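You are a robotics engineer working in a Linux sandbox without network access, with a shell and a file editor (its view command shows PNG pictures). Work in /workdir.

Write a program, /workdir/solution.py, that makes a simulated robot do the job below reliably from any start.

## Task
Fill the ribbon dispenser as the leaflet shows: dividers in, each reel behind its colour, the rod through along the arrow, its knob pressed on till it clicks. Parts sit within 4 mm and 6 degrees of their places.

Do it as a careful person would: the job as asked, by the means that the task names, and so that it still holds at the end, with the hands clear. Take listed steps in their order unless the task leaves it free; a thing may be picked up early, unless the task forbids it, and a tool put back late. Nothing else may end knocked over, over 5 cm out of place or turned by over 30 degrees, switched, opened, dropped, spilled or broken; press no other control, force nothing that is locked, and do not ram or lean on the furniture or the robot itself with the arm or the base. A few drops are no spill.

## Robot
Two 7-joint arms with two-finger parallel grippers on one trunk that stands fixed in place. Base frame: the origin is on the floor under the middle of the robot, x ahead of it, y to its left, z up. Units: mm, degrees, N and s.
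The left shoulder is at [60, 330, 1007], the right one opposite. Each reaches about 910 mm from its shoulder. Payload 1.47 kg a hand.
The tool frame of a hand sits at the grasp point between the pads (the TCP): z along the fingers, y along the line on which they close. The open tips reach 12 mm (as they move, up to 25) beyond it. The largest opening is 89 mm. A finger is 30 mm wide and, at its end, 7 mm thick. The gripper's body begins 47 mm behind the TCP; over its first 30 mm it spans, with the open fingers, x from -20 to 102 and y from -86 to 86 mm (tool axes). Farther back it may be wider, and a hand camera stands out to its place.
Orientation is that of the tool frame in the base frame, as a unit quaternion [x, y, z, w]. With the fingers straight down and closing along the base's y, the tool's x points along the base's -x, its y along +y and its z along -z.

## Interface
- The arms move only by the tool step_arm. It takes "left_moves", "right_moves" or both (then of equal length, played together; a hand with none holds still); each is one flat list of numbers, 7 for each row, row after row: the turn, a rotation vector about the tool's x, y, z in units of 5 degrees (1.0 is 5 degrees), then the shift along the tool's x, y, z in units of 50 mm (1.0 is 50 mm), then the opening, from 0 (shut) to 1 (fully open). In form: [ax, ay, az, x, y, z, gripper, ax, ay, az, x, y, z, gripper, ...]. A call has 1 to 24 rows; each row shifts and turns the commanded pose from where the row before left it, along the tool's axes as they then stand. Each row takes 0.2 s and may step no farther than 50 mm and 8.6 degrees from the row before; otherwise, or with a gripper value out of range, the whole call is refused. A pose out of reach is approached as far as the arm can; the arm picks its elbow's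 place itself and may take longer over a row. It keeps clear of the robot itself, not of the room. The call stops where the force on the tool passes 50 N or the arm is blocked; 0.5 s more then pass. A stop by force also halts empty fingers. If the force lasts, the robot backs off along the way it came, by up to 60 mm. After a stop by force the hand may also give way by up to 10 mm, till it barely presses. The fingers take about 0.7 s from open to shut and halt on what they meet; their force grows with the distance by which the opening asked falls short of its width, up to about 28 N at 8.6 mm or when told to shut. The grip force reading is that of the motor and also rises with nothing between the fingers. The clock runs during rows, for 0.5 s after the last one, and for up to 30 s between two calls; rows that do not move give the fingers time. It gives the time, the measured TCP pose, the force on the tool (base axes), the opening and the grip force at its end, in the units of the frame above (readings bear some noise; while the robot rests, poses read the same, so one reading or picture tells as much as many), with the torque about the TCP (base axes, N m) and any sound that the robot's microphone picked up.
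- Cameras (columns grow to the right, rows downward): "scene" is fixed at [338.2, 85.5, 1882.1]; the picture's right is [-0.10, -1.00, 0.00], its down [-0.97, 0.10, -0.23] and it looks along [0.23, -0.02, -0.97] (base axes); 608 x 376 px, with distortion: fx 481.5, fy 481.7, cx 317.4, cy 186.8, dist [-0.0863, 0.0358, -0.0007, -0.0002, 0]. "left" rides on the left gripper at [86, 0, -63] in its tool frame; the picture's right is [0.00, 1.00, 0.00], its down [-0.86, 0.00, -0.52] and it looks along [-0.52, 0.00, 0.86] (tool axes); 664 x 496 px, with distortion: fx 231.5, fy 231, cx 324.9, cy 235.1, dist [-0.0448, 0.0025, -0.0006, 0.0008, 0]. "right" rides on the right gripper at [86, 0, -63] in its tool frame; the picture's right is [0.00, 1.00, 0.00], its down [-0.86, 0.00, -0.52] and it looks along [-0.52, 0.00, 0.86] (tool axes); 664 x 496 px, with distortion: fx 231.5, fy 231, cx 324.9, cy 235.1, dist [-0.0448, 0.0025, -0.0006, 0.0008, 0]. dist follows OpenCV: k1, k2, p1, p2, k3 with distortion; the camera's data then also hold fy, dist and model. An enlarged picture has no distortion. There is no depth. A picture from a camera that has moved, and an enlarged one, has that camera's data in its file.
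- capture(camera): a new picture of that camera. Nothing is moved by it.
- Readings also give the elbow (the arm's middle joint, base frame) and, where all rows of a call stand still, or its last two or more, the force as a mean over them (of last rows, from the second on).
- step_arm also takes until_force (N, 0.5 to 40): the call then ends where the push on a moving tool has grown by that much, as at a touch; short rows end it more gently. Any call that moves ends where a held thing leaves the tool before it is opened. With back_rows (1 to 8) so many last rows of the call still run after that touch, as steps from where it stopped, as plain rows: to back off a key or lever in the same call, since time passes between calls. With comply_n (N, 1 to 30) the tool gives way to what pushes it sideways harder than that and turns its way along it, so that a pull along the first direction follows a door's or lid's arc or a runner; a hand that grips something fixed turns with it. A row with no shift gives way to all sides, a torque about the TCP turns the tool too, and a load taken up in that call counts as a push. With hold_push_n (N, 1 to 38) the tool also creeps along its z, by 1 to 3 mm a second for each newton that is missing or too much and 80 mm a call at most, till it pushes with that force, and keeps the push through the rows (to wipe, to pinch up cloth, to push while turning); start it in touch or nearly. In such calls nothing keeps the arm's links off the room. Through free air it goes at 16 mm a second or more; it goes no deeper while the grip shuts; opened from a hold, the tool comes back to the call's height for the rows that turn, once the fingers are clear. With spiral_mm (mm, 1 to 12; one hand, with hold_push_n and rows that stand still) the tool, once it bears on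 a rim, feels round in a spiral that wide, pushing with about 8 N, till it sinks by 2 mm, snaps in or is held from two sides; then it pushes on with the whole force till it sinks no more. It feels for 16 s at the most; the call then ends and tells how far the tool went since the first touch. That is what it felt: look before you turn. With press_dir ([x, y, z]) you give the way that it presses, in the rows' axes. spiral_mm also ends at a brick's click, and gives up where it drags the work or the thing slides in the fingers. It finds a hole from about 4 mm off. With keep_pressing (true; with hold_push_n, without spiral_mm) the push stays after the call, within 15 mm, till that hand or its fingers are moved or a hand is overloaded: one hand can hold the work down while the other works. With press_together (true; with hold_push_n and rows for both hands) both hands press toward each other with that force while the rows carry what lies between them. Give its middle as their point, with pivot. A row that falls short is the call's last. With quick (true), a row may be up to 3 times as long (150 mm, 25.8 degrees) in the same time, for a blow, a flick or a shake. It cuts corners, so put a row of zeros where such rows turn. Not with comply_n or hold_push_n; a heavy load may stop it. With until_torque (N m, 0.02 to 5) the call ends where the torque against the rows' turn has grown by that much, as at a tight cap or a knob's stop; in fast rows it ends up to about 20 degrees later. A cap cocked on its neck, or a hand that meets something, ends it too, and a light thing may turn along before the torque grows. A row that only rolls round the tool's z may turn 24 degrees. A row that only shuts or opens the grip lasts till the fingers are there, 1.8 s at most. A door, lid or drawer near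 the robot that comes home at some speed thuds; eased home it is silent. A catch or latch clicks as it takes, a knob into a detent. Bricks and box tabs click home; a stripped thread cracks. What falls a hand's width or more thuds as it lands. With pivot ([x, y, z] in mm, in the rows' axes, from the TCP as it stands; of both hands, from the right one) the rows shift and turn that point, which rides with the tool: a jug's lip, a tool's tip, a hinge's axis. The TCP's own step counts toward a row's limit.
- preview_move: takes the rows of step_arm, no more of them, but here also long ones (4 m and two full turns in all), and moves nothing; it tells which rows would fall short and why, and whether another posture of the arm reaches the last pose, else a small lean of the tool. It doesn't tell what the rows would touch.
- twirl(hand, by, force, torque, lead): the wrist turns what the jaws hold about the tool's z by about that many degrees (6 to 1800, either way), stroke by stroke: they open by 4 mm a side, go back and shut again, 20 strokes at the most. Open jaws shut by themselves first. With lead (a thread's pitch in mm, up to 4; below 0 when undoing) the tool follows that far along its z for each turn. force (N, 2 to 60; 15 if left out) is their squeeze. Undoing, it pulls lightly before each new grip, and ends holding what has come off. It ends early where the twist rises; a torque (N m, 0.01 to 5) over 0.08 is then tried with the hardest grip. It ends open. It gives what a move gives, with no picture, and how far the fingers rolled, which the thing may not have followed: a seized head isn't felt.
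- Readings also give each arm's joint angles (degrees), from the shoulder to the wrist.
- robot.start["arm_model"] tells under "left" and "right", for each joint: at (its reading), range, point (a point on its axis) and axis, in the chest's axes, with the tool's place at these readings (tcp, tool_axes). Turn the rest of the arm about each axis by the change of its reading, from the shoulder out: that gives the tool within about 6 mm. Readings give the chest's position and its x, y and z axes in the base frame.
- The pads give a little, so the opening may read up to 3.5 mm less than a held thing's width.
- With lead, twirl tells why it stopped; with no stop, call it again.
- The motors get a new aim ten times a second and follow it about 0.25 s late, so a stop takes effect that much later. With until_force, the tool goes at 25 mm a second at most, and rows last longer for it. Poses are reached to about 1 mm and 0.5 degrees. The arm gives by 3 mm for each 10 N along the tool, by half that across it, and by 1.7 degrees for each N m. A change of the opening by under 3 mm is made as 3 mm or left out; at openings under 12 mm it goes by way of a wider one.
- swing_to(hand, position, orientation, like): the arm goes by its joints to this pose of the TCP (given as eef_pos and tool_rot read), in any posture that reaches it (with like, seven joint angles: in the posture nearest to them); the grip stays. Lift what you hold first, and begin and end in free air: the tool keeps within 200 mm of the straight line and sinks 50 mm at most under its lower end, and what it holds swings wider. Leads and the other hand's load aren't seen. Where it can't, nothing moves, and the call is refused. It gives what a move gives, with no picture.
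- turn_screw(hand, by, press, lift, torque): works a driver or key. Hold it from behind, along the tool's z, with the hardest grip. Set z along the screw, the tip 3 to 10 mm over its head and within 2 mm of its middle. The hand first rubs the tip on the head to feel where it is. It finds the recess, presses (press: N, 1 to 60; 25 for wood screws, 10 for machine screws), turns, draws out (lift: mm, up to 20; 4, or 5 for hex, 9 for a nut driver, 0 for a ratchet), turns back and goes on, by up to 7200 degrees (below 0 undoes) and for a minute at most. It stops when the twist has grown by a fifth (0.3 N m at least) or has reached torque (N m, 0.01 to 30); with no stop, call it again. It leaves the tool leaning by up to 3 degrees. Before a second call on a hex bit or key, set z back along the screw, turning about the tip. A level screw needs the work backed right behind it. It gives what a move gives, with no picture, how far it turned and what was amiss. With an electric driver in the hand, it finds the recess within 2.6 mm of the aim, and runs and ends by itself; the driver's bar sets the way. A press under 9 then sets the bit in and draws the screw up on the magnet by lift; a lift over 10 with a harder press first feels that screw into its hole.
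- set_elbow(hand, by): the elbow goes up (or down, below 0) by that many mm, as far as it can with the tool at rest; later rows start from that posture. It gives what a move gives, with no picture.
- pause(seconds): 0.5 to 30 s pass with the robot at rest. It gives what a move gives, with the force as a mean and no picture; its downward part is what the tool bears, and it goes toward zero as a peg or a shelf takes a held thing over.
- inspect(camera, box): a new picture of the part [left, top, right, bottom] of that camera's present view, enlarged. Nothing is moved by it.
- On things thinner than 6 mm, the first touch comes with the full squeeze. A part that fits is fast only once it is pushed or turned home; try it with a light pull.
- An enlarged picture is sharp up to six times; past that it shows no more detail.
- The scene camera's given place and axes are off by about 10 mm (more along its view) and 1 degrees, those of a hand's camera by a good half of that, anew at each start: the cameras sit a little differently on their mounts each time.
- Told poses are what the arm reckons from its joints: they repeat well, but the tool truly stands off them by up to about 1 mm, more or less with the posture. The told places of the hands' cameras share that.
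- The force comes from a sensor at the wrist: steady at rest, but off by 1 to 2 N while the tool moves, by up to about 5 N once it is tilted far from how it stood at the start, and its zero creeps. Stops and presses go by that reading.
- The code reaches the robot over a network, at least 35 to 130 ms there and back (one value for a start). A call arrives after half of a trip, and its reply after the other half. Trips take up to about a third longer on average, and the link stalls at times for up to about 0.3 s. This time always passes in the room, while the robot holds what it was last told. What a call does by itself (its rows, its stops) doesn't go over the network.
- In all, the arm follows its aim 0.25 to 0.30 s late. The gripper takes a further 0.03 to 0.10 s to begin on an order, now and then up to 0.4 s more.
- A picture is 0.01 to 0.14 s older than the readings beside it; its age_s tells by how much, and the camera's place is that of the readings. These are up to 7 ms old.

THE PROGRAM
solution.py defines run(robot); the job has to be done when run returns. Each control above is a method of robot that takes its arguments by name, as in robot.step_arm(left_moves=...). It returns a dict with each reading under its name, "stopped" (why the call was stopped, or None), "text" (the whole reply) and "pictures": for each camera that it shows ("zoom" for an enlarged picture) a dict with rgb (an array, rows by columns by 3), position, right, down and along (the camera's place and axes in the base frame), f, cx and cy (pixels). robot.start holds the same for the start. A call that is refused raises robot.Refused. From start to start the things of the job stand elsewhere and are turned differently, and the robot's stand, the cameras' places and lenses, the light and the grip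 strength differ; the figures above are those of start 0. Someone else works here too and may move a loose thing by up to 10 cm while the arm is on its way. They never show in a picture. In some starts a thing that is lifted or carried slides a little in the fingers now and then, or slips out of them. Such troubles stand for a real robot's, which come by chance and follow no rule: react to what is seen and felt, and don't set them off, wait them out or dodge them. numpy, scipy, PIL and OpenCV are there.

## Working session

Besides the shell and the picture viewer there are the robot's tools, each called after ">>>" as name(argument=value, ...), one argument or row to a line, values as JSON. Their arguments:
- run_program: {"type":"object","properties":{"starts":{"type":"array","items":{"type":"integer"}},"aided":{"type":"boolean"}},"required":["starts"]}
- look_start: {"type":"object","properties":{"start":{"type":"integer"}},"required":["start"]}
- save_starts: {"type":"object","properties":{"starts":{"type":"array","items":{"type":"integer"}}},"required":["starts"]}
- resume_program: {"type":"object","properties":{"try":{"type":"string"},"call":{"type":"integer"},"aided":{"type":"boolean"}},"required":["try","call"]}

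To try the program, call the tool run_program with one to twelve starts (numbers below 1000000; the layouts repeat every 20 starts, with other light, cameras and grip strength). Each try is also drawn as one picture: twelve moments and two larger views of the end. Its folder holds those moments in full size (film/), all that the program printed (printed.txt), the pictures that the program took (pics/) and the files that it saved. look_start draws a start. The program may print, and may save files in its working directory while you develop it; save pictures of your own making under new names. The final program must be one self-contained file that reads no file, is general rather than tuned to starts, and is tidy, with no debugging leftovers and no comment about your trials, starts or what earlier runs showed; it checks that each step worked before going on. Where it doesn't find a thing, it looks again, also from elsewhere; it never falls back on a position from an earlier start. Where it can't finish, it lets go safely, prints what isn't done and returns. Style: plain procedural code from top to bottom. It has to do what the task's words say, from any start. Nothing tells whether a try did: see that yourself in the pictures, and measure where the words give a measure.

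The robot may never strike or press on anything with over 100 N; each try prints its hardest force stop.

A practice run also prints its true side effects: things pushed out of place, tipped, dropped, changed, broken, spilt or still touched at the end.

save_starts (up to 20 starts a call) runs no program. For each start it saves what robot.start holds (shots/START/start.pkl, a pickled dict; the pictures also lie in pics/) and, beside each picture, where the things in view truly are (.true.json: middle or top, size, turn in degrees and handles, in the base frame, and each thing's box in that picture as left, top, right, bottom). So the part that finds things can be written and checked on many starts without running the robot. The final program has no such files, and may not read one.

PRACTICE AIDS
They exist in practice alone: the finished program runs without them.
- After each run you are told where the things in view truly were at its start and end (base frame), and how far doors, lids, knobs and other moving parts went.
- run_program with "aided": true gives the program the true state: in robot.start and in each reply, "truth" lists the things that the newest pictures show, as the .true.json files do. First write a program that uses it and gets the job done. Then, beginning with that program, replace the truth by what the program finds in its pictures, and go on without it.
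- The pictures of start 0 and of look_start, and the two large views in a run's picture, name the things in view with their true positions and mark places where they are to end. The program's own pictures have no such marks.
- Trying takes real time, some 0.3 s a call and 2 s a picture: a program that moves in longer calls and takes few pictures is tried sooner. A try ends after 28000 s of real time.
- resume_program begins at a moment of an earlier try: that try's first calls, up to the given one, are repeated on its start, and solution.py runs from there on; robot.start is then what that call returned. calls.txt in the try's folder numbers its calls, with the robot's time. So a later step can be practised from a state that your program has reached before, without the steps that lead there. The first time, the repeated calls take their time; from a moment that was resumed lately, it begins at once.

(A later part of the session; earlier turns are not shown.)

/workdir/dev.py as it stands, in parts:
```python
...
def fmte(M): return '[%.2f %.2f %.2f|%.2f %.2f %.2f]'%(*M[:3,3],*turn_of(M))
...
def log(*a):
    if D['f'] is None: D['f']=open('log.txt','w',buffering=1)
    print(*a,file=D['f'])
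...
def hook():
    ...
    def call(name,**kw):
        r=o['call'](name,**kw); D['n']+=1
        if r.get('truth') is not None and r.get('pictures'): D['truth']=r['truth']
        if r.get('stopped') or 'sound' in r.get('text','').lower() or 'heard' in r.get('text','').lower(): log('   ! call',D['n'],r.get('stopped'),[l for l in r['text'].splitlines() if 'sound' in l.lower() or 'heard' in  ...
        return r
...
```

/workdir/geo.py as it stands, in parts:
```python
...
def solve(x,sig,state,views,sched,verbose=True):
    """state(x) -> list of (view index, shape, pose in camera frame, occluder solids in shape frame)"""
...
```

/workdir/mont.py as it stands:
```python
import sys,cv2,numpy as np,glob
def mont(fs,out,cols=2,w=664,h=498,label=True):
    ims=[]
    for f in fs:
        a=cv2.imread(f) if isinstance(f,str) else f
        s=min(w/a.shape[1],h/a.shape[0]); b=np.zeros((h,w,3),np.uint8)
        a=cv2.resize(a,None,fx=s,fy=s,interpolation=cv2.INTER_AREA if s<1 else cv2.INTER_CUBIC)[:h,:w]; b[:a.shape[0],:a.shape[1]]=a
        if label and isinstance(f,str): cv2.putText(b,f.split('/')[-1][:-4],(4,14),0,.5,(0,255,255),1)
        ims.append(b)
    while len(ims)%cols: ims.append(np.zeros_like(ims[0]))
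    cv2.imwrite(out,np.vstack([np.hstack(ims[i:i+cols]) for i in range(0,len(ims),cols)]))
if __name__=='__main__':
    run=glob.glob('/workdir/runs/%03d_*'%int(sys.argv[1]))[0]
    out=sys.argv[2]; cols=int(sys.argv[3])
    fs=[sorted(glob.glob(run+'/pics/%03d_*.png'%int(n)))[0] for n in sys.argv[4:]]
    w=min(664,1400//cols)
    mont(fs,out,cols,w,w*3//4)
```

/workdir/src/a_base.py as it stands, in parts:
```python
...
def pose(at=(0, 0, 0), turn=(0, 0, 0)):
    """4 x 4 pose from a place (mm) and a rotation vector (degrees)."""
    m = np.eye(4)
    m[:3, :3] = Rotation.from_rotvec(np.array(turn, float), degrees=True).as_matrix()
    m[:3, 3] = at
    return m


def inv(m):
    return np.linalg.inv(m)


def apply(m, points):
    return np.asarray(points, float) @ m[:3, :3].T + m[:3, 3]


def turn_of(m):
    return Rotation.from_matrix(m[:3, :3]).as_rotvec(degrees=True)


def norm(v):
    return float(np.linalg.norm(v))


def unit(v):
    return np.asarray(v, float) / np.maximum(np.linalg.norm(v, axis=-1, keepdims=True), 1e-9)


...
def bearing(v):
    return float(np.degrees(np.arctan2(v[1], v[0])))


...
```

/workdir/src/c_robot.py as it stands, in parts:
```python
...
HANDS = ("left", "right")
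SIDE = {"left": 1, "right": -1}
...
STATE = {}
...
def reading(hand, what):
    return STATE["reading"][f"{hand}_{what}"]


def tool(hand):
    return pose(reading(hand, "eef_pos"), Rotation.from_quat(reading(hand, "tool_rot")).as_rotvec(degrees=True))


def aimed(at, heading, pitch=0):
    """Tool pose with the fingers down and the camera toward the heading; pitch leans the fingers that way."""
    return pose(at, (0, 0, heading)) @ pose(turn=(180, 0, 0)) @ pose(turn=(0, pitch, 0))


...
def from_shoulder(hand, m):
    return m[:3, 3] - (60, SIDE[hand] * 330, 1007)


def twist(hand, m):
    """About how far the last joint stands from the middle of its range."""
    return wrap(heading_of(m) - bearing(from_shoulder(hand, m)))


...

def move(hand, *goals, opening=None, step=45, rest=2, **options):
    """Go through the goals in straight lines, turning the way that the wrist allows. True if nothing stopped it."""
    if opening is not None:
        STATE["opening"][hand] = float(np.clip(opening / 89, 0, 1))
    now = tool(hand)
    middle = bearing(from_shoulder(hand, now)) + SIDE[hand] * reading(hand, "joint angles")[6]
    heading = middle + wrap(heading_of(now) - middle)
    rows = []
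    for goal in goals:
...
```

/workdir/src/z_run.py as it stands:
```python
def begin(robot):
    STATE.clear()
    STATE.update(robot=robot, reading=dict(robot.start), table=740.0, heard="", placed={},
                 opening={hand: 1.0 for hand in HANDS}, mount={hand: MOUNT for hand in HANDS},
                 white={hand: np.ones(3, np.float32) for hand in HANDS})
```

View /workdir/runs/008_start0/film.png

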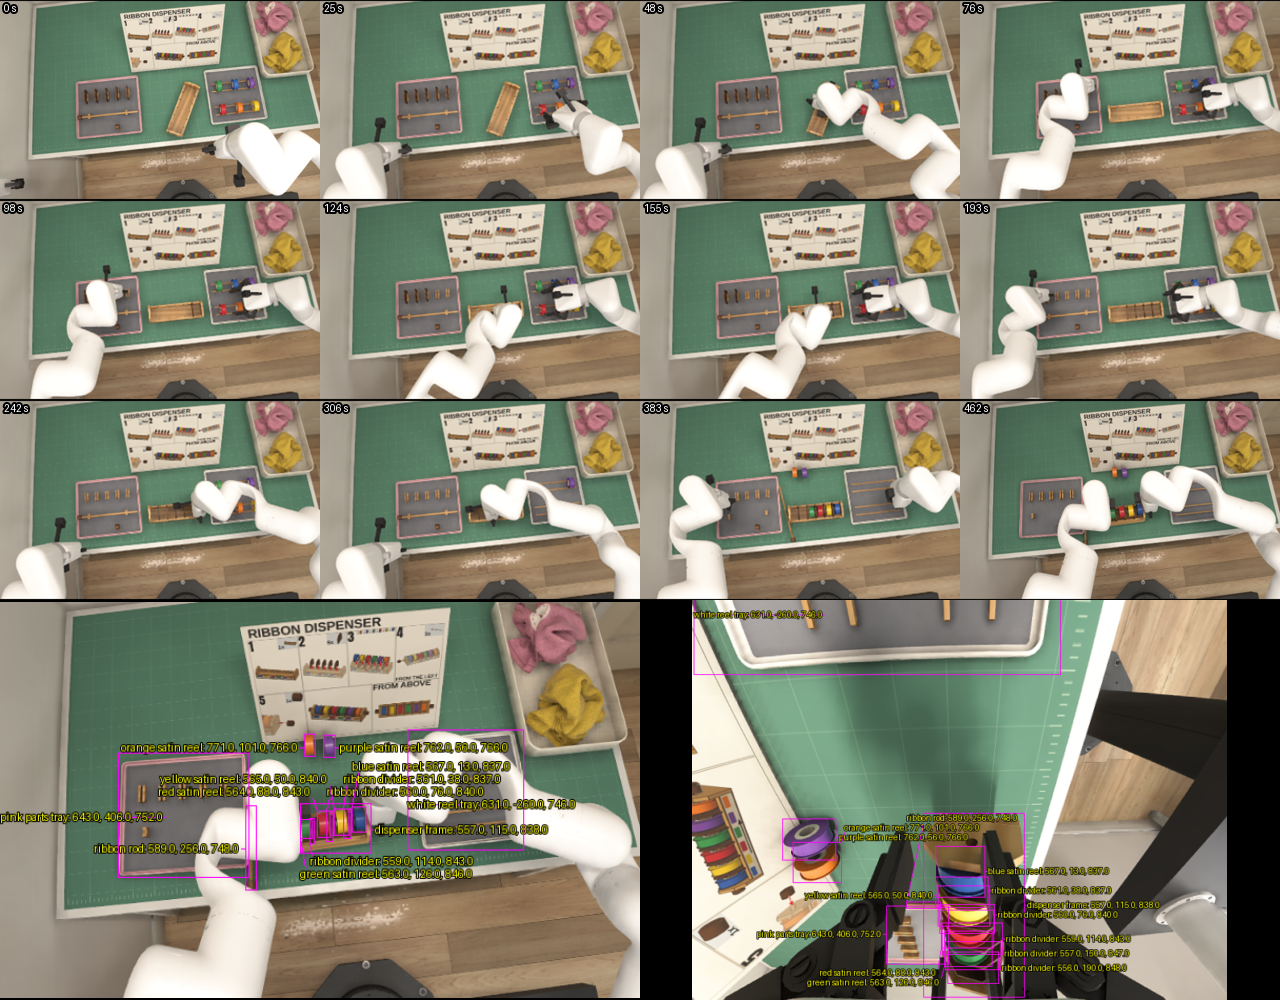

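```bash
cd /workdir/runs/008_start0 && sed -n 1,200p log.txt | grep -v "calibrate\| jaws" | cut -c1-190 | sed -n 1,75p
```

```text
 c2 travel l: [540.2 199.4 960. ] h0 err [ 0.2 -0.6  0. ] [0.28 0.23 0.23] w 89.0 F [0.1, 0.0, -0.2] j [-11 -12  24 146 -36   8  49] 
 c12 travel l: [ 499.7  230.3 1050. ] h-0 err [-0.3  0.3  0. ] [-0.17 -0.18 -0.27] w 88.3 F [0.2, 0.2, -0.4] j [  9 -23   5 135  -5  44  17] 
 c14 travel l: [ 429.9  400.1 1019.3] h-0 err [-0.1  0.1 -0.7] [-0.33  0.02 -0.14] w 88.3 F [0.0, 0.0, -0.5] j [  3 -28 -13 137  -5  61  -7] 
 c16 travel r: [ 539.9 -200.5  960.5] h0 err [-0.1 -0.5  0.5] [-0.15  0.23  0.07] w 89.0 F [-0.6, 0.2, 0.8] j [-21 -14  35 147 -23   6  39] 
 c26 travel r: [ 499.3 -230.6 1049.5] h-0 err [-0.7 -0.6 -0.5] [ 0.39 -0.29 -0.15] w 88.3 F [-0.3, 0.2, 0.3] j [  0 -24  14 135   0  44  14] 
 c28 travel r: [ 429.7 -399.9 1021. ] h0 err [-0.3  0.1  1. ] [-0.12 -0.1   0.1 ] w 88.3 F [-0.6, 0.4, 0.2] j [ -5 -28  -5 137  -1  61 -10] 
 c29 travel r: [581.2 -10.3 857.2] h-27 err [ 0.2  -0.3  -1.19] [-0.08  0.14 -0.07] w 88.3 F [0.0, -0.3, -0.1] j [ 18  35  18  89 -12  58  66] 
 fit5 locate_frame FRAME pics [30] q0.81 [580.3 -8.4 776.7|-0.0 0.0 153.2] moved [1.36 -1.07 0.70|-0.02 0.00 0.17] vs truth [-0.7  1.6  0.7] yaw 153.0 tilt 0
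 c31 run r: [580.2  -8.1 808.2] h-27 err [-0.08  0.33 -0.89] [-0.1   0.15 -0.24] w 88.3 F [0.0, 0.4, -0.1] j [ 18  39  17  91 -13  53  67] 
 c32 run r: [580.6  -8.8 769.5] h-27 err [ 0.32 -0.37  0.41] [0.01 0.12 0.23] w 88.3 F [-0.1, 0.2, -0.1] j [ 19  42  16  92 -14  48  67] 
 c34 run r: [573.7  26.  784.3] h-90 err [-0.3   0.   -0.09] [ 0.08 -0.08  0.08] w 73.9 F [-0.1, 0.0, -2.1] j [ 33  42   3  88  -2  50 126] 
   ! call 35 stopped in row 6 (right hand): the force on the tool changed by as much as was asked; the commanded pose now lies on the row's line, as far along as the tool got []
 c35 run r: [574.1  26.  769.4] h-90 err [0.1  0.   1.31] [0.16 0.   0.08] w 73.9 F [-0.3, 0.2, -1.9] j [ 33  44   3  88  -2  49 126] STOP
 c37 run r: [574.7  26.3 869.4] h-90 err [0.2 0.1 0.1] [ 0.08 -0.08 -0.  ] w 88.3 F [-0.5, 0.0, 0.4] j [ 33  35   2  84  -1  61 125] 
 fit6 locate_frame FRAME pics [38] q0.96 [574.6 27.0 776.4|-0.0 -0.1 89.9] moved [0.95 -0.56 0.41|-0.01 -0.11 -0.10] vs truth [0.6 2.  0.4] yaw 90.0 tilt 0
 c39 travel r: [ 429.3 -399.4 1020.6] h-0 err [-0.7  0.6  0.6] [ 0.12  0.02 -0.1 ] w 88.3 F [-0.4, 0.3, 0.0] j [ 13 -30 -21 137 -10  62  -2] 
DIVIDER -76
 c40 travel l: [663.9 233.9 852.7] h0 err [-0.17 -0.1   0.12] [-0.24 -0.17  0.08] w 41.6 F [-0.3, -0.2, -0.3] j [ 13  25  -3 108  -2  32  11] 
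 fit7 pick DIVIDER pics [41] q0.96 [686.9 234.0 771.4|0.0 -0.0 90.1] moved [-0.02 0.14 0.36|0.03 -0.02 0.06] vs truth [-0.1 -0.   0.4] yaw -90.0 tilt 0
 c42 pick l: [671.3 234.4 823.6] h-0 err [-0.42  0.45 -0.38] [ 0.23  0.15 -0.14] w 27.5 F [-0.1, -0.1, -0.4] j [ 13  30  -4 107  -2  29  11] 
 c43 pick l: [681.6 233.5 790.3] h-0 err [ 0.84 -0.47  0.13] [ 0.11  0.15 -0.16] w 27.5 F [-0.3, -0.2, -0.2] j [ 12  35  -3 104  -2  26  11] 
 c45 pick l: [680.9 233.9 860.3] h-0 err [-0.7  0.4 -0.1] [-0. -0. -0.] w 3.8 F [-0.3, -0.1, -0.2] j [ 12  27  -3 103  -2  35  11] 
 c46 travel r: [ 574.5 -224.   837.1] h90 err [ 0.07 -1.04 -0.43] [-0.17 -0.03 -0.11] w 88.3 F [-2.3, -0.3, -0.4] j [ 116  -55 -115  116    9   44 -105] 
 c47 travel l: [569.1 -49.5 851.4] h0 err [-0.01 -0.43  1.11] [-0.12 -0.05  0.21] w 3.8 F [-0.3, -0.6, 0.0] j [ 39  31   0  98 -15  40  49] 
 c48 run l: [569.9 -48.9 819.2] h0 err [ 0.79  0.17 -0.09] [-0.12 -0.05  0.21] w 3.8 F [-0.3, 0.1, -0.4] j [ 39  34  -1  99 -15  36  50] 
 fit8 locate_frame FRAME pics [49] q0.53 [574.3 24.8 775.8|0.1 0.1 89.9] moved [-2.19 0.30 -0.61|0.10 0.16 -0.04] vs truth [ 0.2 -0.2 -0.2] yaw 90.0 tilt 0
 fit9 locate_frame FRAME pics [49, 50] q0.49 [574.3 24.8 776.0|0.1 0.2 89.9] moved [0.08 -0.00 0.16|0.04 0.11 -0.00] vs truth [ 0.2 -0.2 -0. ] yaw 90.0 tilt 0
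 fit10 inhand DIVIDER pics [51] q0.44 [576.4 -48.9 799.2|-3.6 0.0 90.1] moved [-0.03 -1.18 -0.97|-3.51 -0.00 -0.03] vs truth [ 1.6  0.1 -0.8] yaw -90.0 tilt 0
  INHAND change [-0.03 -1.18 -0.97|-3.51 -0.00 -0.03]
 fit11 locate_frame FRAME pics [52] q0.75 [575.3 25.3 776.5|0.1 0.2 89.9] moved [0.43 -1.00 0.50|-0.03 -0.02 0.05] vs truth [1.2 0.2 0.5] yaw 90.0 tilt 0
 fit12 witness FRAME pics [52, 53] q0.70 [575.3 25.5 776.2|0.1 0.1 89.9] moved [0.24 -0.04 -0.24|-0.04 -0.03 -0.00] vs truth [1.3 0.5 0.2] yaw 90.0 tilt 0
  arm offset [0.67 -1.04 0.26|-0.06 -0.04 0.04]
 fit13 inhand DIVIDER pics [54, 53] q0.60 [575.2 -48.9 800.0|-0.4 -0.0 90.1] moved [-0.02 0.08 -0.21|-0.33 -0.02 -0.01] vs truth [ 0.2  0.1 -0. ] yaw -90.0 tilt 0
  INHAND change [-0.02 0.08 -0.21|-0.33 -0.02 -0.01]
 c55 move_exactly l: [568.7 -51.3 813.6] h-0 err [-0.29 -0.24  0.14] [ 0.35 -0.06 -0.2 ] w 3.8 F [-0.2, -0.4, 0.3] j [ 39  35   0  98 -15  36  50] 
 c56 move_exactly l: [568.9 -50.9 813.6] h-0 err [-0.09  0.16  0.14] [-0.23  0.05 -0.16] w 3.8 F [-0.2, -0.2, -0.3] j [ 39  35   0  99 -15  36  50] 
 c57 move_exactly l: [569.2 -51.  813.3] h0 err [ 0.21  0.06 -0.16] [-0.29  0.05  0.3 ] w 3.8 F [0.2, 0.0, 0.1] j [ 39  35   0  98 -15  36  50] 
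 c58 move_exactly l: [569.2 -51.1 813.2] h-0 err [ 0.21 -0.04 -0.26] [ 0.24 -0.06 -0.21] w 3.8 F [-0.1, 0.1, -0.1] j [ 39  35   0  98 -15  36  50] 
 c59 run l: [568.9 -50.9 795.4] h-0 err [-0.09  0.16  0.94] [-0.35 -0.17 -0.17] w 3.8 F [0.4, -0.5, 1.1] j [ 39  36  -1  99 -15  34  50] 
  DEPTH [0.03 0.04 -0.04|-0.17 0.35 -0.17]
 c61 run l: [568.4 -51.7 874.3] h-0 err [-0.5 -0.9 -0.3] [-0. -0.  0.] w 19.8 F [-0.1, -0.1, -0.2] j [ 39  29   1  97 -13  43  48] 
DIVIDER -38
 c62 travel l: [663.2 282.8 853.5] h0 err [-0.87  0.8   0.92] [0.34 0.41 0.04] w 41.9 F [-0.1, -0.3, 0.1] j [  8  24  -4 109   0  32   5] 
 fit14 pick DIVIDER pics [63] q0.97 [686.7 281.8 771.3|0.0 0.1 90.0] moved [-0.21 0.35 0.26|0.04 0.06 0.04] vs truth [-0.3 -0.2  0.3] yaw -90.0 tilt 0
 c64 pick l: [671.3 281.7 824.1] h0 err [-0.22 -0.14  0.22] [-0.07 -0.21  0.06] w 28.2 F [0.1, 0.0, -0.3] j [  8  28  -3 109   1  28   5] 
 c65 pick l: [680.6 281.6 789.9] h0 err [ 0.04 -0.21 -0.16] [-0.07 -0.21  0.06] w 28.2 F [0.3, 0.1, 0.0] j [  7  34  -3 106   1  25   4] 
 c67 pick l: [681.5 282.2 860.1] h0 err [0.9 0.5 0.1] [ 0.  0. -0.] w 3.8 F [0.1, 0.1, -0.4] j [  8  26  -3 105   0  34   4] 
 c68 travel r: [ 573.9 -186.8  837.2] h90 err [-0.26  0.27 -0.13] [-0.17  0.03  0.11] w 88.3 F [-2.0, -0.2, 0.0] j [ 120  -54 -114  117   11   40 -104] 
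 c69 travel l: [568.8 -13.6 849.6] h0 err [ 0.59 -0.51 -0.25] [0.17 0.16 0.14] w 3.8 F [-0.1, -0.2, -0.4] j [ 36  27   1 104 -15  38  47] 
 c70 run l: [567.8 -13.3 819. ] h0 err [-0.41 -0.21  0.15] [0.17 0.16 0.14] w 3.8 F [-0.2, -0.6, -0.1] j [ 36  30   0 105 -16  34  48] 
 fit15 locate_frame FRAME pics [71] q0.53 [573.8 25.2 776.1|0.2 0.2 89.9] moved [0.36 0.45 0.19|0.04 0.00 0.04] vs truth [-0.2  0.2  0.1] yaw 90.0 tilt 0
 fit16 locate_frame FRAME pics [71, 72] q0.48 [573.8 25.2 776.2|0.2 0.2 89.9] moved [-0.02 0.04 0.01|0.03 -0.01 -0.00] vs truth [-0.3  0.2  0.2] yaw 90.0 tilt 0
 fit17 inhand DIVIDER pics [73] q0.45 [575.5 -13.3 799.2|-2.9 -0.0 90.0] moved [-0.03 -1.79 -0.98|-3.18 -0.00 -0.03] vs truth [ 1.6 -0.3 -0.8] yaw -90.0 tilt 0
  INHAND change [-0.03 -1.79 -0.98|-3.18 -0.00 -0.03]
 fit18 locate_frame FRAME pics [74] q0.69 [575.2 25.4 776.4|0.2 0.2 89.7] moved [0.25 -1.48 0.22|-0.02 0.02 -0.17] vs truth [1.2 0.4 0.4] yaw 90.0 tilt 0
 fit19 witness FRAME pics [74, 75] q0.59 [575.3 25.6 776.1|0.2 0.2 89.7] moved [0.16 -0.08 -0.23|-0.02 -0.00 -0.02] vs truth [1.3 0.6 0.1] yaw 90.0 tilt 0
  arm offset [0.41 -1.56 -0.01|-0.05 0.01 -0.19]
 fit20 inhand DIVIDER pics [76, 75] q0.67 [574.1 -13.3 800.2|0.2 0.0 90.0] moved [-0.03 -0.42 -0.03|-0.10 0.01 -0.01] vs truth [ 0.1 -0.3  0.2] yaw -90.0 tilt 0
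  INHAND change [-0.03 -0.42 -0.03|-0.10 0.01 -0.01]
 c77 move_exactly l: [567.9 -12.3 813.3] h0 err [0.52 0.43 0.21] [ 0.16 -0.02  0.09] w 3.8 F [-0.1, 0.0, -0.5] j [ 36  31   0 105 -16  33  48] 
 c78 move_exactly l: [566.6 -12.8 813.1] h-1 err [-0.78 -0.07  0.01] [-0.35 -0.02 -0.43] w 3.8 F [0.4, -0.2, -0.3] j [ 35  30   0 106 -15  32  47] 
 c79 move_exactly l: [567.7 -12.3 812.6] h0 err [ 0.32  0.43 -0.49] [ 0.16 -0.02  0.09] w 3.8 F [-0.4, -0.2, -0.1] j [ 36  31   0 105 -16  33  48] 
 c80 move_exactly l: [567.3 -13.9 812.9] h0 err [-0.08 -1.17 -0.19] [ 0.16 -0.02  0.09] w 3.8 F [0.0, -0.2, -0.1] j [ 36  31   0 105 -16  33  48] 
   ! call 81 stopped in row 8 (left hand): the force on the tool changed by as much as was asked; the commanded pose now lies on the row's line, as far along as the tool got []
 c81 run l: [566.7 -12.3 795.3] h-0 err [-0.68  0.43  1.21] [-0.41 -0.02  0.02] w 3.8 F [0.3, 0.1, 0.5] j [ 38  32  -2 106 -14  30  47] STOP
  DEPTH [0.29 0.68 0.21|-0.02 0.41 0.02]
 c83 run l: [567.4 -11.7 875.4] h-0 err [0.7 0.6 0.1] [-0.  0.  0.] w 19.8 F [0.0, 0.2, -0.2] j [ 37  24  -1 104 -12  40  45] 
DIVIDER 0
 c84 travel l: [663.8 330.1 852.5] h-0 err [-0.27  0.1  -0.08] [-0.1   0.07 -0.13] w 41.9 F [0.0, -0.3, -0.3] j [  5  24  -5 110   4  31  -3] 
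 fit21 pick DIVIDER pics [85] q0.96 [686.8 330.1 771.3|0.0 0.0 90.0] moved [0.08 0.21 0.31|0.02 0.02 0.03] vs truth [-0.2  0.1  0.3] yaw -90.0 tilt 0
 c86 pick l: [671.8 330.  823.6] h-0 err [ 0.16 -0.09 -0.32] [-0.07  0.05 -0.16] w 28.2 F [0.1, 0.1, -0.1] j [  5  28  -5 109   5  28  -3] 
 c87 pick l: [680.6 329.6 790. ] h0 err [-0.09 -0.49 -0.11] [-0.02  0.05  0.31] w 28.2 F [0.1, 0.1, 0.2] j [  4  34  -4 107   5  25  -3] 
 c89 pick l: [680.3 329.4 860.2] h0 err [-0.2 -0.4  0.2] [ 0.  0. -0.] w 3.8 F [-0.3, -0.2, -0.4] j [  5  26  -5 106   4  34  -2] 
 c90 travel r: [ 573.6 -148.7  837.1] h90 err [-0.17  0.03 -0.32] [-0.09  0.04 -0.07] w 88.3 F [-1.7, -0.1, 0.3] j [ 124  -55 -114  118   10   35 -101] 
 c91 travel l: [567.4  25.5 848.2] h0 err [-0.13  0.25 -1.67] [ 0.16 -0.15  0.11] w 3.8 F [-0.3, 0.0, 0.1] j [ 34  24  -1 110 -14  34  43] 
```

```bash
cd /workdir/runs/008_start0 && grep -n "DEPTH\|DIVIDER \-\|^DIVIDER\|^REEL" log.txt | grep -v fit | cut -c1-100 | tr '\n' ' '; echo; awk '/^REEL 19/,/^KNOB/' log.txt | sed 's/the force on the tool changed.*got/F/; s/ err \[.*\] w/ w/' | cut -c1-175 | head -75
```

```text
33:DIVIDER -76 57:  DEPTH [0.03 0.04 -0.04|-0.17 0.35 -0.17] 60:DIVIDER -38 85:  DEPTH [0.29 0.68 0.21|-0.02 0.41 0.02] 88:DIVIDER 0 113:  DEPTH [-0.06 -0.39 0.16|-0.21 0.17 -0.26] 116:DIVIDER 38 140:  DEPTH [0.20 -0.09 -1.06|-0.19 -0.15 -0.07] 143:DIVIDER 76 168:  DEPTH [-0.02 -0.25 -0.02|0.21 0.11 0.15] 172:REEL -95 blue 186:  DEPTH [-0.13 -0.97 -0.05|-0.18 -0.32 -0.47] 190:REEL -57 yellow 203:  DEPTH [0.09 -0.23 0.38|-0.10 0.08 0.02] 207:REEL -19 red 220:  DEPTH [-0.50 0.08 -0.27|0.07 -0.05 -0.32] 224:REEL 19 green 237:  DEPTH [-0.47 0.01 -0.08|0.07 0.40 -0.31] 241:REEL 57 purple 254:  DEPTH [-34.55 -10.58 97.62|-0.15 -0.86 -0.81] 258:REEL 95 orange 271: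  DEPTH [-60.84 -8.22 76.77|-0.53 -1.12 -2.69] 
REEL 19 green
 c193 travel r: [ 670.4 -185.5  848.9] h90 w 84.5 F [-0.3, -0.1, 0.1] j [ 155  -54 -122   82  -46   70  -52] 
 fit54 pick REEL pics [194] q0.98 [671.0 -184.1 771.9|0.0 -0.0 89.9] moved [0.86 -0.99 0.93|0.00 -0.00 -0.07] vs truth [1.  0.9 0.9] yaw 0.0 tilt 90
 c195 pick r: [ 671.2 -183.5  819.7] h90 w 70.4 F [-0.3, 0.0, 0.6] j [ 155  -56 -123   82  -48   68  -51] 
 c196 pick r: [ 670.8 -184.5  785.2] h90 w 70.4 F [0.2, 0.2, 0.5] j [ 156  -59 -125   83  -51   65  -50] 
 c197 jaws r: [ 670.7 -184.6  784.9] h90  w 51.5 F [0.1, 0.1, 0.4] j [ 156  -59 -125   83  -51   65  -50] 
 c198 pick r: [ 670.3 -185.   854.6] h90 w 51.5 F [-0.4, -0.2, 0.2] j [ 155  -53 -122   81  -46   71  -52] 
 c199 travel r: [573.5  44.9 848.6] h90 w 51.5 F [-0.4, 0.0, 0.2] j [ 174  -64 -108   78  -60   80  -25] 
 fit55 locate_frame FRAME pics [200] q0.94 [574.2 26.2 777.3|0.2 0.1 89.9] moved [-0.29 -0.15 0.27|-0.01 -0.04 0.03] vs truth [0.2 1.2 1.3] yaw 90.0 tilt 0
 fit56 inhand REEL pics [201] q0.82 [573.6 46.0 835.7|-0.0 -0.5 90.2] moved [0.48 -0.12 0.02|-0.00 -0.38 0.06] vs truth [0.6 1.  0.7] yaw 157.0 tilt 90
  INHAND change [0.48 -0.12 0.02|-0.00 -0.38 0.06]
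 c202 run r: [574.1  45.  830.3] h90 w 51.5 F [-0.1, 0.3, 0.1] j [ 175  -66 -109   78  -61   78  -24] 
 c203 run r: [574.2  43.9 790.1] h90 w 51.5 F [-0.3, -0.1, 0.9] j [ 175  -69 -112   78  -64   76  -24] 
  DEPTH [-0.47 0.01 -0.08|0.07 0.40 -0.31]
 c204 jaws r: [574.2  43.9 790.1] h90  w 62.4 F [-0.1, 0.0, 0.6] j [ 175  -69 -112   78  -64   76  -24] 
 c205 run r: [574.3  44.2 880. ] h90 w 62.4 F [-0.3, 0.1, 0.5] j [ 176  -62 -107   74  -59   84  -26] 
 fit57 run REEL pics [206] q0.86 [574.5 44.4 777.7|0.2 0.1 89.9] moved [-0.75 -0.21 0.51|-0.00 0.02 -0.00] vs truth [0.5 1.4 1.7] yaw 180.0 tilt 90
REEL 57 purple
 c207 travel r: [ 669.  -335.7  847.4] h90 w 84.5 F [-0.6, 0.2, 0.7] j [ 131  -66 -102   86  -65   81  -58] 
 fit58 pick REEL pics [208] q0.97 [671.1 -334.4 772.0|-0.0 -0.0 90.0] moved [0.56 -1.06 0.98|-0.00 -0.00 -0.02] vs truth [1.1 0.6 1. ] yaw 180.0 tilt 90
 c209 pick r: [ 672.  -334.3  819.6] h90 w 70.4 F [-0.4, 0.1, 0.5] j [ 132  -68 -104   86  -67   79  -57] 
 c210 pick r: [ 671.2 -333.9  785.1] h90 w 70.4 F [-0.2, -0.1, 0.4] j [ 132  -70 -106   87  -69   76  -56] 
 c211 jaws r: [ 671.2 -333.9  785.2] h90  w 51.2 F [-0.2, -0.3, 0.3] j [ 132  -70 -106   87  -69   76  -56] 
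 c212 pick r: [ 670.8 -334.   855.3] h90 w 51.2 F [-0.6, 0.0, 0.2] j [ 132  -65 -102   85  -64   82  -58] 
 c213 travel r: [584.8  44.5 906.3] h89 w 51.2 F [-0.4, -0.1, 0.3] j [175 -74 -88  69 -75  97 -24] 
 fit59 locate_frame FRAME pics [214] q0.93 [574.2 26.3 777.5|0.2 0.1 89.7] moved [0.13 -0.00 0.22|-0.01 -0.03 -0.18] vs truth [0.2 1.3 1.5] yaw 90.0 tilt 0
 fit60 inhand REEL pics [215] q0.80 [584.9 44.3 893.1|0.1 -0.2 89.4] moved [0.31 -0.11 0.06|-0.00 -0.13 0.02] vs truth [-0.1  1.3  1.1] yaw 22.0 tilt 90
  INHAND change [0.31 -0.11 0.06|-0.00 -0.13 0.02]
 c216 run r: [585.3  45.6 901.2] h89 w 51.2 F [0.2, 0.0, 0.5] j [176 -74 -89  69 -76  97 -24] 
 c218 run r: [585.1  48.9 888.2] h89 w 51.2 F [-0.1, 0.1, 0.3] j [175 -76 -88  70 -77  96 -23] 
  DEPTH [-34.55 -10.58 97.62|-0.15 -0.86 -0.81]
 c219 jaws r: [585.1  48.9 888.2] h89  w 62.4 F [-0.2, 0.1, 0.5] j [175 -76 -88  70 -77  96 -23] 
 c220 run r: [585.9  47.6 897.2] h89 w 62.4 F [-0.3, -0.2, 0.7] j [175 -75 -88  69 -77  97 -23] 
 fit61 run REEL pics [221] q0.00 [575.1 83.5 777.4|0.2 0.1 90.4] moved [0.16 -0.56 -0.01|0.00 -0.01 0.66] vs truth [-186.9   27.5   11.4] yaw -178.0 tilt 90
REEL 95 orange
 c222 travel r: [ 558.4 -260.4  849.2] h90 w 84.5 F [-0.3, 0.1, 0.9] j [120 -80 -83 112 -78  93 -36] 
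 fit62 pick REEL pics [223] q0.95 [561.5 -259.7 772.2|-0.0 -0.0 89.9] moved [0.25 -1.45 1.24|-0.00 -0.01 -0.10] vs truth [1.5 0.3 1.2] yaw 0.0 tilt 90
 c224 pick r: [ 561.6 -259.6  820.7] h90 w 70.4 F [-0.2, -0.2, 0.6] j [121 -82 -86 113 -82  91 -36] 
 c225 pick r: [ 561.8 -260.1  784.9] h90 w 70.4 F [-0.5, -0.1, 0.4] j [120 -84 -90 114 -85  88 -36] 
 c226 jaws r: [ 561.7 -260.   785. ] h90  w 51.5 F [-0.3, 0.1, 0.4] j [120 -84 -90 114 -85  88 -36] 
 c227 pick r: [ 561.6 -259.4  854.9] h90 w 51.5 F [0.0, -0.2, 0.3] j [121 -80 -82 112 -78  93 -36] 
 c228 travel r: [571.6  52.5 904.6] h90 w 51.5 F [-0.4, 0.1, 0.6] j [175 -73 -89  71 -74  96 -23] 
 fit63 locate_frame FRAME pics [229] q0.98 [574.0 26.4 777.2|0.1 0.1 89.7] moved [0.08 0.29 -0.25|-0.02 -0.02 0.00] vs truth [-0.1  1.4  1.2] yaw 90.0 tilt 0
 fit64 inhand REEL pics [230] q0.84 [571.7 52.7 891.6|0.1 0.2 89.9] moved [-0.00 -0.13 -0.20|-0.00 0.32 0.09] vs truth [0.7 0.7 0.6] yaw -32.0 tilt 90
  INHAND change [-0.00 -0.13 -0.20|-0.00 0.32 0.09]
 c231 run r: [572.7  52.4 903.3] h90 w 51.5 F [0.0, 0.1, 0.5] j [175 -73 -89  71 -74  96 -23] 
 c233 run r: [582.3  60.1 866.9] h87 w 51.5 F [-0.3, 0.0, 0.1] j [176 -77 -90  71 -78  92 -20] 
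  DEPTH [-60.84 -8.22 76.77|-0.53 -1.12 -2.69]
 c234 jaws r: [582.5  60.1 866.9] h87  w 62.4 F [-0.5, 0.0, 0.3] j [176 -77 -90  71 -78  92 -20] 
 c235 run r: [582.2  59.8 875.7] h87 w 62.4 F [-0.8, 0.3, 0.8] j [176 -76 -90  71 -77  93 -20] 
 fit65 run REEL pics [236] q0.10 [577.2 124.0 777.0|0.1 1.2 89.9] moved [2.65 -2.75 -0.17|-0.00 1.15 0.17] vs truth [-193.8   23.    11. ] yaw 179.0 tilt 90
 c237 travel r: [584.2  57.7 885.6] h87 w 62.4 F [-0.2, 0.0, 0.5] j [175 -76 -89  70 -77  94 -20] 
ROD
 c238 travel l: [593.6 323.1 840.2] h-90 w 48.0 F [-0.3, -0.2, -0.3] j [ 19  22 -20 112  10  48 -96] 
 fit66 pick ROD pics [239] q0.84 [594.1 448.4 763.0|-0.0 0.1 -90.0] moved [0.14 0.13 0.00|-0.00 0.13 -0.00] vs truth [ 0.1 -0.1 -0.3] yaw 0.0 tilt 90
 c240 pick l: [594.1 323.8 808.9] h-90 w 33.9 F [0.0, 0.1, 0.2] j [ 20  26 -21 113  13  44 -98] 
 c241 pick l: [594.3 323.  774.9] h-90 w 33.9 F [-0.4, -0.2, -0.3] j [ 19  30 -19 113  15  40 -99] 
 c242 jaws l: [594.3 323.  774.9] h-90  w 7.7 F [-0.1, -0.4, -0.3] j [ 19  30 -19 113  14  40 -99] 
 c243 pick l: [594.4 322.7 844.8] h-90 w 7.7 F [-0.5, -0.3, 0.1] j [ 20  22 -21 111  10  48 -96] 
 c245 travel l: [585.5 172.1 905.5] h12 w 7.7 F [-13.1, 36.0, 3.8] j [ 43  19 -30 107  15  56  18] 
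 fit67 inhand ROD pics [246] q0.87 [463.5 145.0 892.5|-4.0 -0.3 12.2] moved [0.26 0.10 0.19|0.00 0.28 -0.01] vs truth [ 0.3 -0.   0.2] yaw 99.0 tilt 89
  INHAND change [0.26 0.10 0.19|0.00 0.28 -0.01]
 c247 travel r: [603.3  32.4 885.8] h81 w 58.2 F [12.4, -35.9, -6.5] j [170 -77 -88  72 -75  91 -18] 
 fit68 pick ROD pics [248] q0.00 [463.5 145.0 892.5|-4.0 -0.3 12.2] moved [0.00 -0.00 0.00|0.00 -0.00 -0.00] vs truth [-0.7 -0.  -1.8] yaw 97.0 tilt 89
 c249 pick r: [602.3  31.  885.4] h82 w 44.5 F [15.5, -35.4, -7.3] j [170 -77 -88  71 -75  92 -19] 
 c250 pick r: [602.3  31.  885.4] h82 w 44.5 F [15.5, -35.4, -7.3] j [170 -77 -88  71 -75  92 -19] 
 c251 jaws r: [602.2  31.4 885.5] h82  w 0.0 F [15.8, -36.3, -7.2] j [171 -77 -88  71 -75  92 -19] 
   ! call 252 None ['heard: thud']
 c252 jaws l: [585.4 171.9 907. ] h12  w 40.3 F [-16.5, 35.6, 7.0] j [ 43  18 -30 107  15  55  18] 
 c253 run l: [584.5 172.3 907.7] h12 w 40.3 F [-15.9, 35.5, 6.4] j [ 43  18 -30 108  15  55  18] 
 c254 travel l: [597.  394.5 923.9] h9 w 40.3 F [0.0, -0.5, 0.3] j [ 26  19 -38 104  13  61  -6] 
 fit69 inhand ROD pics [255] q0.05 [585.0 150.0 887.7|0.5 2.6 -91.9] moved [1.14 0.01 0.13|0.00 0.96 -0.00] vs truth [  -6.  -126.3  134.3] yaw 102.0 tilt 92
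  INHAND change [1.14 0.01 0.13|0.00 0.96 -0.00]
 fit70 locate_frame FRAME pics [256] q0.91 [574.2 26.0 777.7|0.1 0.0 89.7] moved [-0.42 -0.27 0.51|-0.01 -0.02 0.01] vs truth [0.2 1.  1.7] yaw 90.0 tilt 0
 c258 run r: [ 572.4 -291.3  786.4] h-90 w 0.0 F [0.1, 0.4, 0.3] j [ 119  -68 -100  113  -72   72  137] grep: warning: stray \ before -
```

```bash
cd /workdir && cp solution.py m1.py && python3 - <<'E'
import pickle
s=pickle.load(open('shots/0/start.pkl','rb')); print([k for k in s]); m=s['arm_model']; print(m.keys())
print(m['right'])
E
```

```text
['stopped', 'text', 'time_s', 'left_eef_pos', 'left_tool_rot', 'left_ft_force', 'left_moment', 'left_gripper_width', 'left_finger_force', 'left_joint angles', 'left_elbow', 'right_eef_pos', 'right_tool_rot', 'right_ft_force', 'right_moment', 'right_gripper_width', 'right_finger_force', 'right_joint angles', 'right_elbow', 'chest position', 'chest axes', 'pictures', 'arm_model']
dict_keys(['left', 'right'])
{'at': [53.8, -17.29, -14.91, 113.03, -4.55, 83.62, -140.04], 'range': [[-175.0, 175.0], [-116.0, 118.0], [-175.0, 175.0], [-3.0, 181.0], [-175.0, 175.0], [-95.0, 178.0], [-175.0, 175.0]], 'point': [[60.0, -330.0, 0.0], [60.0, -330.0, 0.0], [8.6, -400.3, 279.8], [48.1, -369.2, 294.8], [319.1, -149.4, 334.3], [319.1, -149.4, 334.3], [377.6, -100.6, 237.4]], 'axis': [[0.0, 0.0, 1.0], [-0.8069, 0.5906, 0.0], [-0.1756, -0.2399, 0.9548], [-0.6347, 0.769, 0.0765], [0.7613, 0.6392, -0.1092], [-0.6432, 0.7657, -0.0024], [0.003, -0.0006, -1.0]], 'slides': [False, False, False, False, False, False, False], 'tcp': [378.0, -100.7, 87.6], 'tool_axes': [[-1.0, -0.0013, -0.003], [-0.0013, 1.0, -0.0006], [0.003, -0.0006, -1.0]]}
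```

```bash
cd /workdir && python3 - <<'E'
s=open('src/a_base.py').read()
s=s.replace("Rotation.from_rotvec(np.array(turn, float), degrees=True).as_matrix()","cv2.Rodrigues(np.radians(np.array(turn, float)))[0]")
open('src/a_base.py','w').write(s)
s=open('src/c_robot.py').read()
s=s.replace('''def move(hand, *goals''','''def chain(hand, angles):
    """The tool pose at these joint angles, and a point on each joint's axis with its direction."""
    start = STATE["robot"].start
    model = start["arm_model"][hand]
    m, end = pose(start["chest position"]), pose(model["tcp"])
    m[:3, :3], end[:3, :3] = np.transpose(start["chest axes"]), np.transpose(model["tool_axes"])
    points, axes = [], []
    for point, axis, change in zip(np.array(model["point"]), unit(model["axis"]), np.subtract(angles, model["at"])):
        points.append(apply(m, point))
        axes.append(m[:3, :3] @ axis)
        m = m @ pose(point, axis * change) @ pose(-point)
    return m @ end, np.array(points), np.array(axes)


def posture(hand, goal):
    """Joint angles for a tool pose with the elbow up, or None if there are none."""
    side = SIDE[hand]
    angles = np.array([-side * bearing(from_shoulder(hand, goal)), 20, 0, 110, 0, 55, side * twist(hand, goal)])
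    for _ in range(25):
        m, points, axes = chain(hand, angles)
        miss = np.r_[goal[:3, 3] - m[:3, 3], 4 * turn_of(goal @ inv(m))]
        rate = np.vstack([np.radians(np.cross(axes, m[:3, 3] - points)).T, 4 * axes.T])
        pull = np.array([0, 0, 0.05, 0, 0.005, 0, 0])
        step = np.linalg.solve(rate.T @ rate + np.diag(pull + 0.02), rate.T @ miss - pull * angles)
        angles = angles + step / max(1, abs(step).max() / 20)
    low, high = np.transpose(STATE["robot"].start["arm_model"][hand]["range"])
    return angles if norm(miss) < 3 and (angles > low + 5).all() and (angles < high - 5).all() else None


def move(hand, *goals''')
open('src/c_robot.py','w').write(s)
E
cat > solution.py <<'E'
import sys; sys.path.insert(0,'/workdir')
import dev; dev.hook()
from dev import *
def swing(h,g):
    a=posture(h,g); t=STATE['reading']['time_s']; t0=time.time()
    try: r=call('swing_to',hand=h,position=g[:3,3].tolist(),orientation=Rotation.from_matrix(g[:3,:3]).as_quat().tolist(),like=a.tolist())
    except STATE['robot'].Refused as e: log('refused',e); return
    log('swing',h,a.round(),np.round(reading(h,'joint angles')),fmte(inv(g)@tool(h)),'t %.1f real %.1f'%(r['time_s']-t,time.time()-t0))
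def raw(h,rows,**kw):
    call('step_arm',**{h+'_moves':[float(v) for r in rows for v in(*np.array(r[:3])/5,*np.array(r[3:])/50,1)]},**kw)
def run(robot):
    begin(robot)
    for h in HANDS: swing(h,aimed((430,SIDE[h]*400,1000),0,10))
    for g in(aimed((574,-224,900),90,55),aimed((450,-300,930),90,0),aimed((574,100,930),90,0),aimed((450,-480,930),-90,0),aimed((430,-400,1000),0,10)): swing('right',g)
    log(STATE['reading']['text'])
    swing('left',aimed((569,-50,930),0,15)); Z=[0]*6
    for name,pat,kw in(('z5',[[0,0,0,0,0,-5],[0,0,0,0,0,5],Z,Z],{}),('z5 long',[[0,0,0,0,0,-5],[0,0,0,0,0,5]]+[Z]*10,{}),('z20 slow',[[0,0,0,0,0,-20]]+[[0,0,0,0,0,4]]*5+[Z,Z],{}),
        ('diag',[[1,1,1.5,3,4,-6],Z,[-1,-1,-1.5,-3,-4,6],Z,Z],{}),('y3',[[0,0,0,0,3,0],Z,[0,0,0,0,-3,0],Z,Z],{}),('still',[Z]*5,{})):
        T=tool('left'); log(name)
        for i in range(4):
            if name=='diag': pat[2]=[*turn_of(inv(pose(pat[0][3:],pat[0][:3]))),*inv(pose(pat[0][3:],pat[0][:3]))[:3,3]]
            raw('left',pat,**kw); log('   ',fmte(inv(T)@tool('left')),reading('left','joint angles'))
    T=tool('left'); log('steps .3')
    for i in range(10):
        raw('left',[[0,0,0,0,.3,-5],[0,0,0,0,0,5],Z,Z]); log('   ',fmte(inv(T@pose((0,.3*(i+1),0)))@tool('left')))
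    T=tool('left'); log('steps .3 y3')
    for i in range(8):
        raw('left',[[0,0,0,0,3.3,0],Z,[0,0,0,0,-3,0],Z,Z]); log('   ',fmte(inv(T@pose((0,.3*(i+1),0)))@tool('left')))
E
```

```text
(no output)
```

>>> run_program(
  starts=[0],
  aided=true,
)

```text
start 0: the program ran to its end; ended at 98 s after 50 calls; force stops 0; side effects: none; picture: runs/009_start0/film.png
truly, at the start (base frame, mm): dispenser frame middle [581.0, -10.0, 768.0], turned 153.0 degrees; ribbon divider middle [687.0, 426.0, 768.0], turned -90.0 degrees; ribbon divider middle [687.0, 378.0, 768.0], turned -90.0 degrees; ribbon divider middle [687.0, 330.0, 768.0], turned -90.0 degrees; ribbon divider middle [687.0, 282.0, 768.0], turned -90.0 degrees; ribbon divider middle [687.0, 234.0, 768.0], turned -90.0 degrees; blue satin reel middle [670.0, -260.0, 771.0], turned -180.0 degrees; yellow satin reel middle [560.0, -335.0, 771.0], turned -180.0 degrees; red satin reel middle [560.0, -185.0, 771.0], turned -180.0 degrees; green satin reel middle [670.0, -185.0, 771.0], turned -180.0 degrees; purple satin reel middle [670.0, -335.0, 771.0], turned -180.0 degrees; orange satin reel middle [560.0, -260.0, 771.0], turned -180.0 degrees; ribbon rod middle [594.0, 330.0, 763.0], turned 0.0 degrees; rod end knob middle [535.0, 290.0, 762.0], turned -82.0 degrees
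truly, at the end (base frame, mm): dispenser frame middle [581.0, -10.0, 768.0], turned 153.0 degrees; ribbon divider middle [687.0, 426.0, 768.0], turned -90.0 degrees; ribbon divider middle [687.0, 378.0, 768.0], turned -90.0 degrees; ribbon divider middle [687.0, 330.0, 768.0], turned -90.0 degrees; ribbon divider middle [687.0, 282.0, 768.0], turned -90.0 degrees; ribbon divider middle [687.0, 234.0, 768.0], turned -90.0 degrees; blue satin reel middle [670.0, -260.0, 771.0], turned -180.0 degrees; yellow satin reel middle [560.0, -335.0, 771.0], turned -180.0 degrees; red satin reel middle [560.0, -185.0, 771.0], turned -180.0 degrees; green satin reel middle [670.0, -185.0, 771.0], turned -180.0 degrees; purple satin reel middle [670.0, -335.0, 771.0], turned -180.0 degrees; orange satin reel middle [560.0, -260.0, 771.0], turned -180.0 degrees; ribbon rod middle [594.0, 330.0, 763.0], turned 0.0 degrees; rod end knob middle [535.0, 290.0, 762.0], turned -82.0 degrees; white reel tray middle [630.0, -260.0, 746.0], turned -90.0 degrees; ribbon dispenser leaflet middle [885.0, 0.0, 873.0], turned -90.0 degrees
```

```bash
cd /workdir/runs/009_start0 && cat log.txt | cut -c1-200
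```

```text
swing left [-12. -27.  -0. 140.   2.  57. -13.] [-11. -27.  -0. 140.   2.  57. -12.] [-0.14 0.30 -0.33|0.23 -0.02 0.02] t 3.6 real 1.0
swing right [-12. -27.  -0. 140.   2.  57. -13.] [-10. -27.  -2. 140.   2.  57. -12.] [-0.28 0.60 0.46|0.09 -0.02 0.24] t 3.4 real 1.0
swing right [ -10.   22.    2.  111.   58.   72. -130.] [ -13.   22.    5.  111.   57.   71. -130.] [0.20 0.20 0.11|-0.11 -0.17 0.03] t 3.1 real 1.1
swing right [  4. -13.  -0. 137.   0.  56. -86.] [  5. -13.  -0. 137.  -0.  56. -85.] [0.50 -0.30 -0.10|-0.08 -0.08 0.16] t 2.0 real 0.6
swing right [ 40.  44.   0.  59.   0.  77. -50.] [ 39.  45.   2.  58.  -1.  77. -50.] [0.10 -0.30 0.30|0.16 -0.00 -0.16] t 2.5 real 0.9
swing right [-21.  -7.  -0. 131.   0.  56.  69.] [-20.  -8.  -1. 132.  -0.  56.  69.] [0.10 0.30 -0.10|0.16 0.16 0.16] t 3.2 real 0.8
swing right [-12. -27.  -0. 140.   2.  57. -13.] [-10. -27.  -1. 140.   2.  57. -12.] [0.00 -0.40 0.00|0.01 -0.02 -0.11] t 2.4 real 0.8
time_s: 20.2
left_eef_pos: [429.8, 400.3, 999.8]
left_tool_rot: [0.996, 0.001, 0.087, -0.002]
left_ft_force: [0.3, -0.2, -0.3]
left_moment: [0.03, 0.02, 0.01]
left_gripper_width: 89.0
left_finger_force: 0.1
left_joint angles: [-11.1, -27.0, -0.6, 139.9, 1.9, 57.3, -12.4]
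left_elbow: [-25.1, 314.0, 1291.9]
right_eef_pos: [430.0, -399.6, 1000.0]
right_tool_rot: [0.996, 0.001, 0.087, 0.0]
right_ft_force: [0.0, 0.0, 0.5]
right_moment: [0.0, 0.01, 0.01]
right_gripper_width: 89.0
right_finger_force: 0.0
right_joint angles: [-10.3, -27.0, -1.2, 139.8, 1.7, 57.3, -12.3]
right_elbow: [-24.9, -315.9, 1291.9]
chest position: [0.2, 0.2, 1006.9]
chest axes: [[1.0, 0.0, 0.0], [0.0, 1.0, 0.0], [0.0, 0.0, 1.0]]
swing left [ 40.  25.  -1.  93. -12.  51.  46.] [ 39.  25.   0.  93. -12.  50.  46.] [0.04 -1.10 0.63|-0.01 0.06 0.11] t 2.8 real 0.7
z5
    [0.01 0.60 -0.41|-0.00 -0.00 0.00] [39.2, 25.3, 0.2, 93.1, -12.3, 50.5, 46.2]
    [0.11 0.80 -0.80|-0.00 -0.00 0.00] [39.2, 25.3, 0.3, 93.0, -12.3, 50.6, 46.3]
    [0.11 1.10 -0.80|-0.00 -0.00 0.00] [39.2, 25.3, 0.3, 93.0, -12.4, 50.6, 46.3]
    [0.11 0.80 -0.39|-0.00 -0.00 0.00] [39.2, 25.4, 0.3, 93.0, -12.4, 50.6, 46.3]
z5 long
    [0.10 -0.10 0.03|-0.00 -0.00 0.00] [39.2, 25.4, 0.3, 93.0, -12.4, 50.6, 46.3]
    [-0.22 0.10 0.04|-0.00 -0.00 0.00] [39.2, 25.4, 0.3, 93.0, -12.4, 50.6, 46.3]
    [-0.14 0.20 -0.25|-0.00 -0.00 0.00] [39.2, 25.3, 0.3, 93.0, -12.4, 50.6, 46.3]
    [-0.04 -0.10 -0.22|-0.00 -0.00 0.00] [39.2, 25.3, 0.3, 93.0, -12.4, 50.6, 46.3]
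z20 slow
    [0.18 0.30 -0.26|-0.00 -0.00 0.00] [39.1, 25.4, 0.4, 92.9, -12.4, 50.7, 46.3]
    [-0.31 0.40 0.02|-0.00 -0.00 0.00] [39.1, 25.3, 0.4, 93.0, -12.5, 50.6, 46.4]
    [-0.15 0.50 0.17|-0.00 -0.00 0.00] [39.1, 25.3, 0.5, 93.1, -12.5, 50.6, 46.4]
    [-0.17 0.10 -0.15|-0.00 -0.00 0.00] [39.0, 25.3, 0.5, 93.1, -12.5, 50.6, 46.4]
diag
    [0.36 0.40 0.20|-0.00 -0.13 -0.00] [39.0, 25.4, 0.6, 92.9, -12.5, 50.7, 46.4]
    [0.30 -0.10 -0.33|-0.21 0.00 -0.14] [38.9, 25.2, 0.6, 93.2, -12.5, 50.4, 46.4]
    [0.36 0.20 0.20|0.03 -0.00 -0.23] [39.1, 25.4, 0.5, 93.0, -12.7, 50.6, 46.8]
    [0.51 0.10 0.03|-0.11 -0.11 -0.02] [38.9, 25.3, 0.7, 93.0, -12.5, 50.6, 46.4]
y3
    [-0.07 0.00 -0.12|0.00 -0.01 -0.00] [38.8, 25.3, 0.7, 93.0, -12.5, 50.6, 46.3]
    [-0.07 0.20 -0.12|0.00 -0.01 -0.00] [38.9, 25.4, 0.7, 93.0, -12.5, 50.6, 46.4]
    [0.01 0.30 -0.41|0.00 -0.01 -0.00] [38.9, 25.4, 0.7, 92.9, -12.5, 50.7, 46.4]
    [-0.26 0.20 -0.17|0.00 -0.01 -0.00] [38.9, 25.3, 0.7, 93.0, -12.5, 50.6, 46.4]
still
    [0.10 0.10 0.03|-0.00 0.01 0.00] [38.9, 25.3, 0.7, 93.0, -12.5, 50.6, 46.4]
    [0.12 0.10 -0.07|-0.00 0.01 0.00] [38.9, 25.3, 0.7, 93.0, -12.5, 50.6, 46.4]
    [0.10 0.10 0.03|0.00 0.00 -0.00] [38.9, 25.3, 0.7, 93.0, -12.5, 50.6, 46.4]
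    [0.12 0.10 -0.07|-0.00 0.01 0.00] [38.9, 25.3, 0.7, 93.0, -12.5, 50.6, 46.4]
steps .3
    [-0.20 -0.30 0.36|-0.00 0.00 0.00]
    [0.06 -0.60 0.53|0.00 -0.01 -0.00]
    [0.40 0.30 -0.31|-0.00 0.00 0.00]
    [0.09 0.10 0.44|-0.00 0.00 0.00]
    [0.14 -0.10 0.25|-0.00 0.00 0.00]
    [-0.67 -0.20 -0.18|0.00 -0.01 -0.00]
    [-0.29 -0.20 -0.07|-0.00 0.00 0.00]
    [-0.29 0.30 -0.07|-0.00 0.00 0.00]
    [0.12 -0.10 0.35|-0.00 0.00 0.00]
    [-0.29 -0.20 0.34|-0.00 0.00 0.00]
steps .3 y3
    [0.03 -0.10 -0.10|-0.00 0.00 0.00]
    [0.10 -0.20 0.03|-0.00 0.00 0.00]
    [0.15 0.00 -0.17|0.00 -0.01 -0.00]
    [-0.33 0.10 -0.29|0.00 -0.01 -0.00]
    [-0.24 -0.30 -0.27|0.00 -0.01 -0.00]
    [-0.21 0.60 -0.36|0.00 -0.01 -0.00]
    [-0.02 0.20 -0.31|-0.00 0.00 0.00]
    [-0.14 0.10 -0.24|-0.00 0.00 0.00]
```

```bash
cd /workdir && python3 -c "
from mont import mont
import glob
mont(['runs/008_start0/ov/'+f+'.jpg' for f in('f016_071','f016_072','f020_076','f020_075')],'my/a.png',2)"
```

```text
(no output)
```

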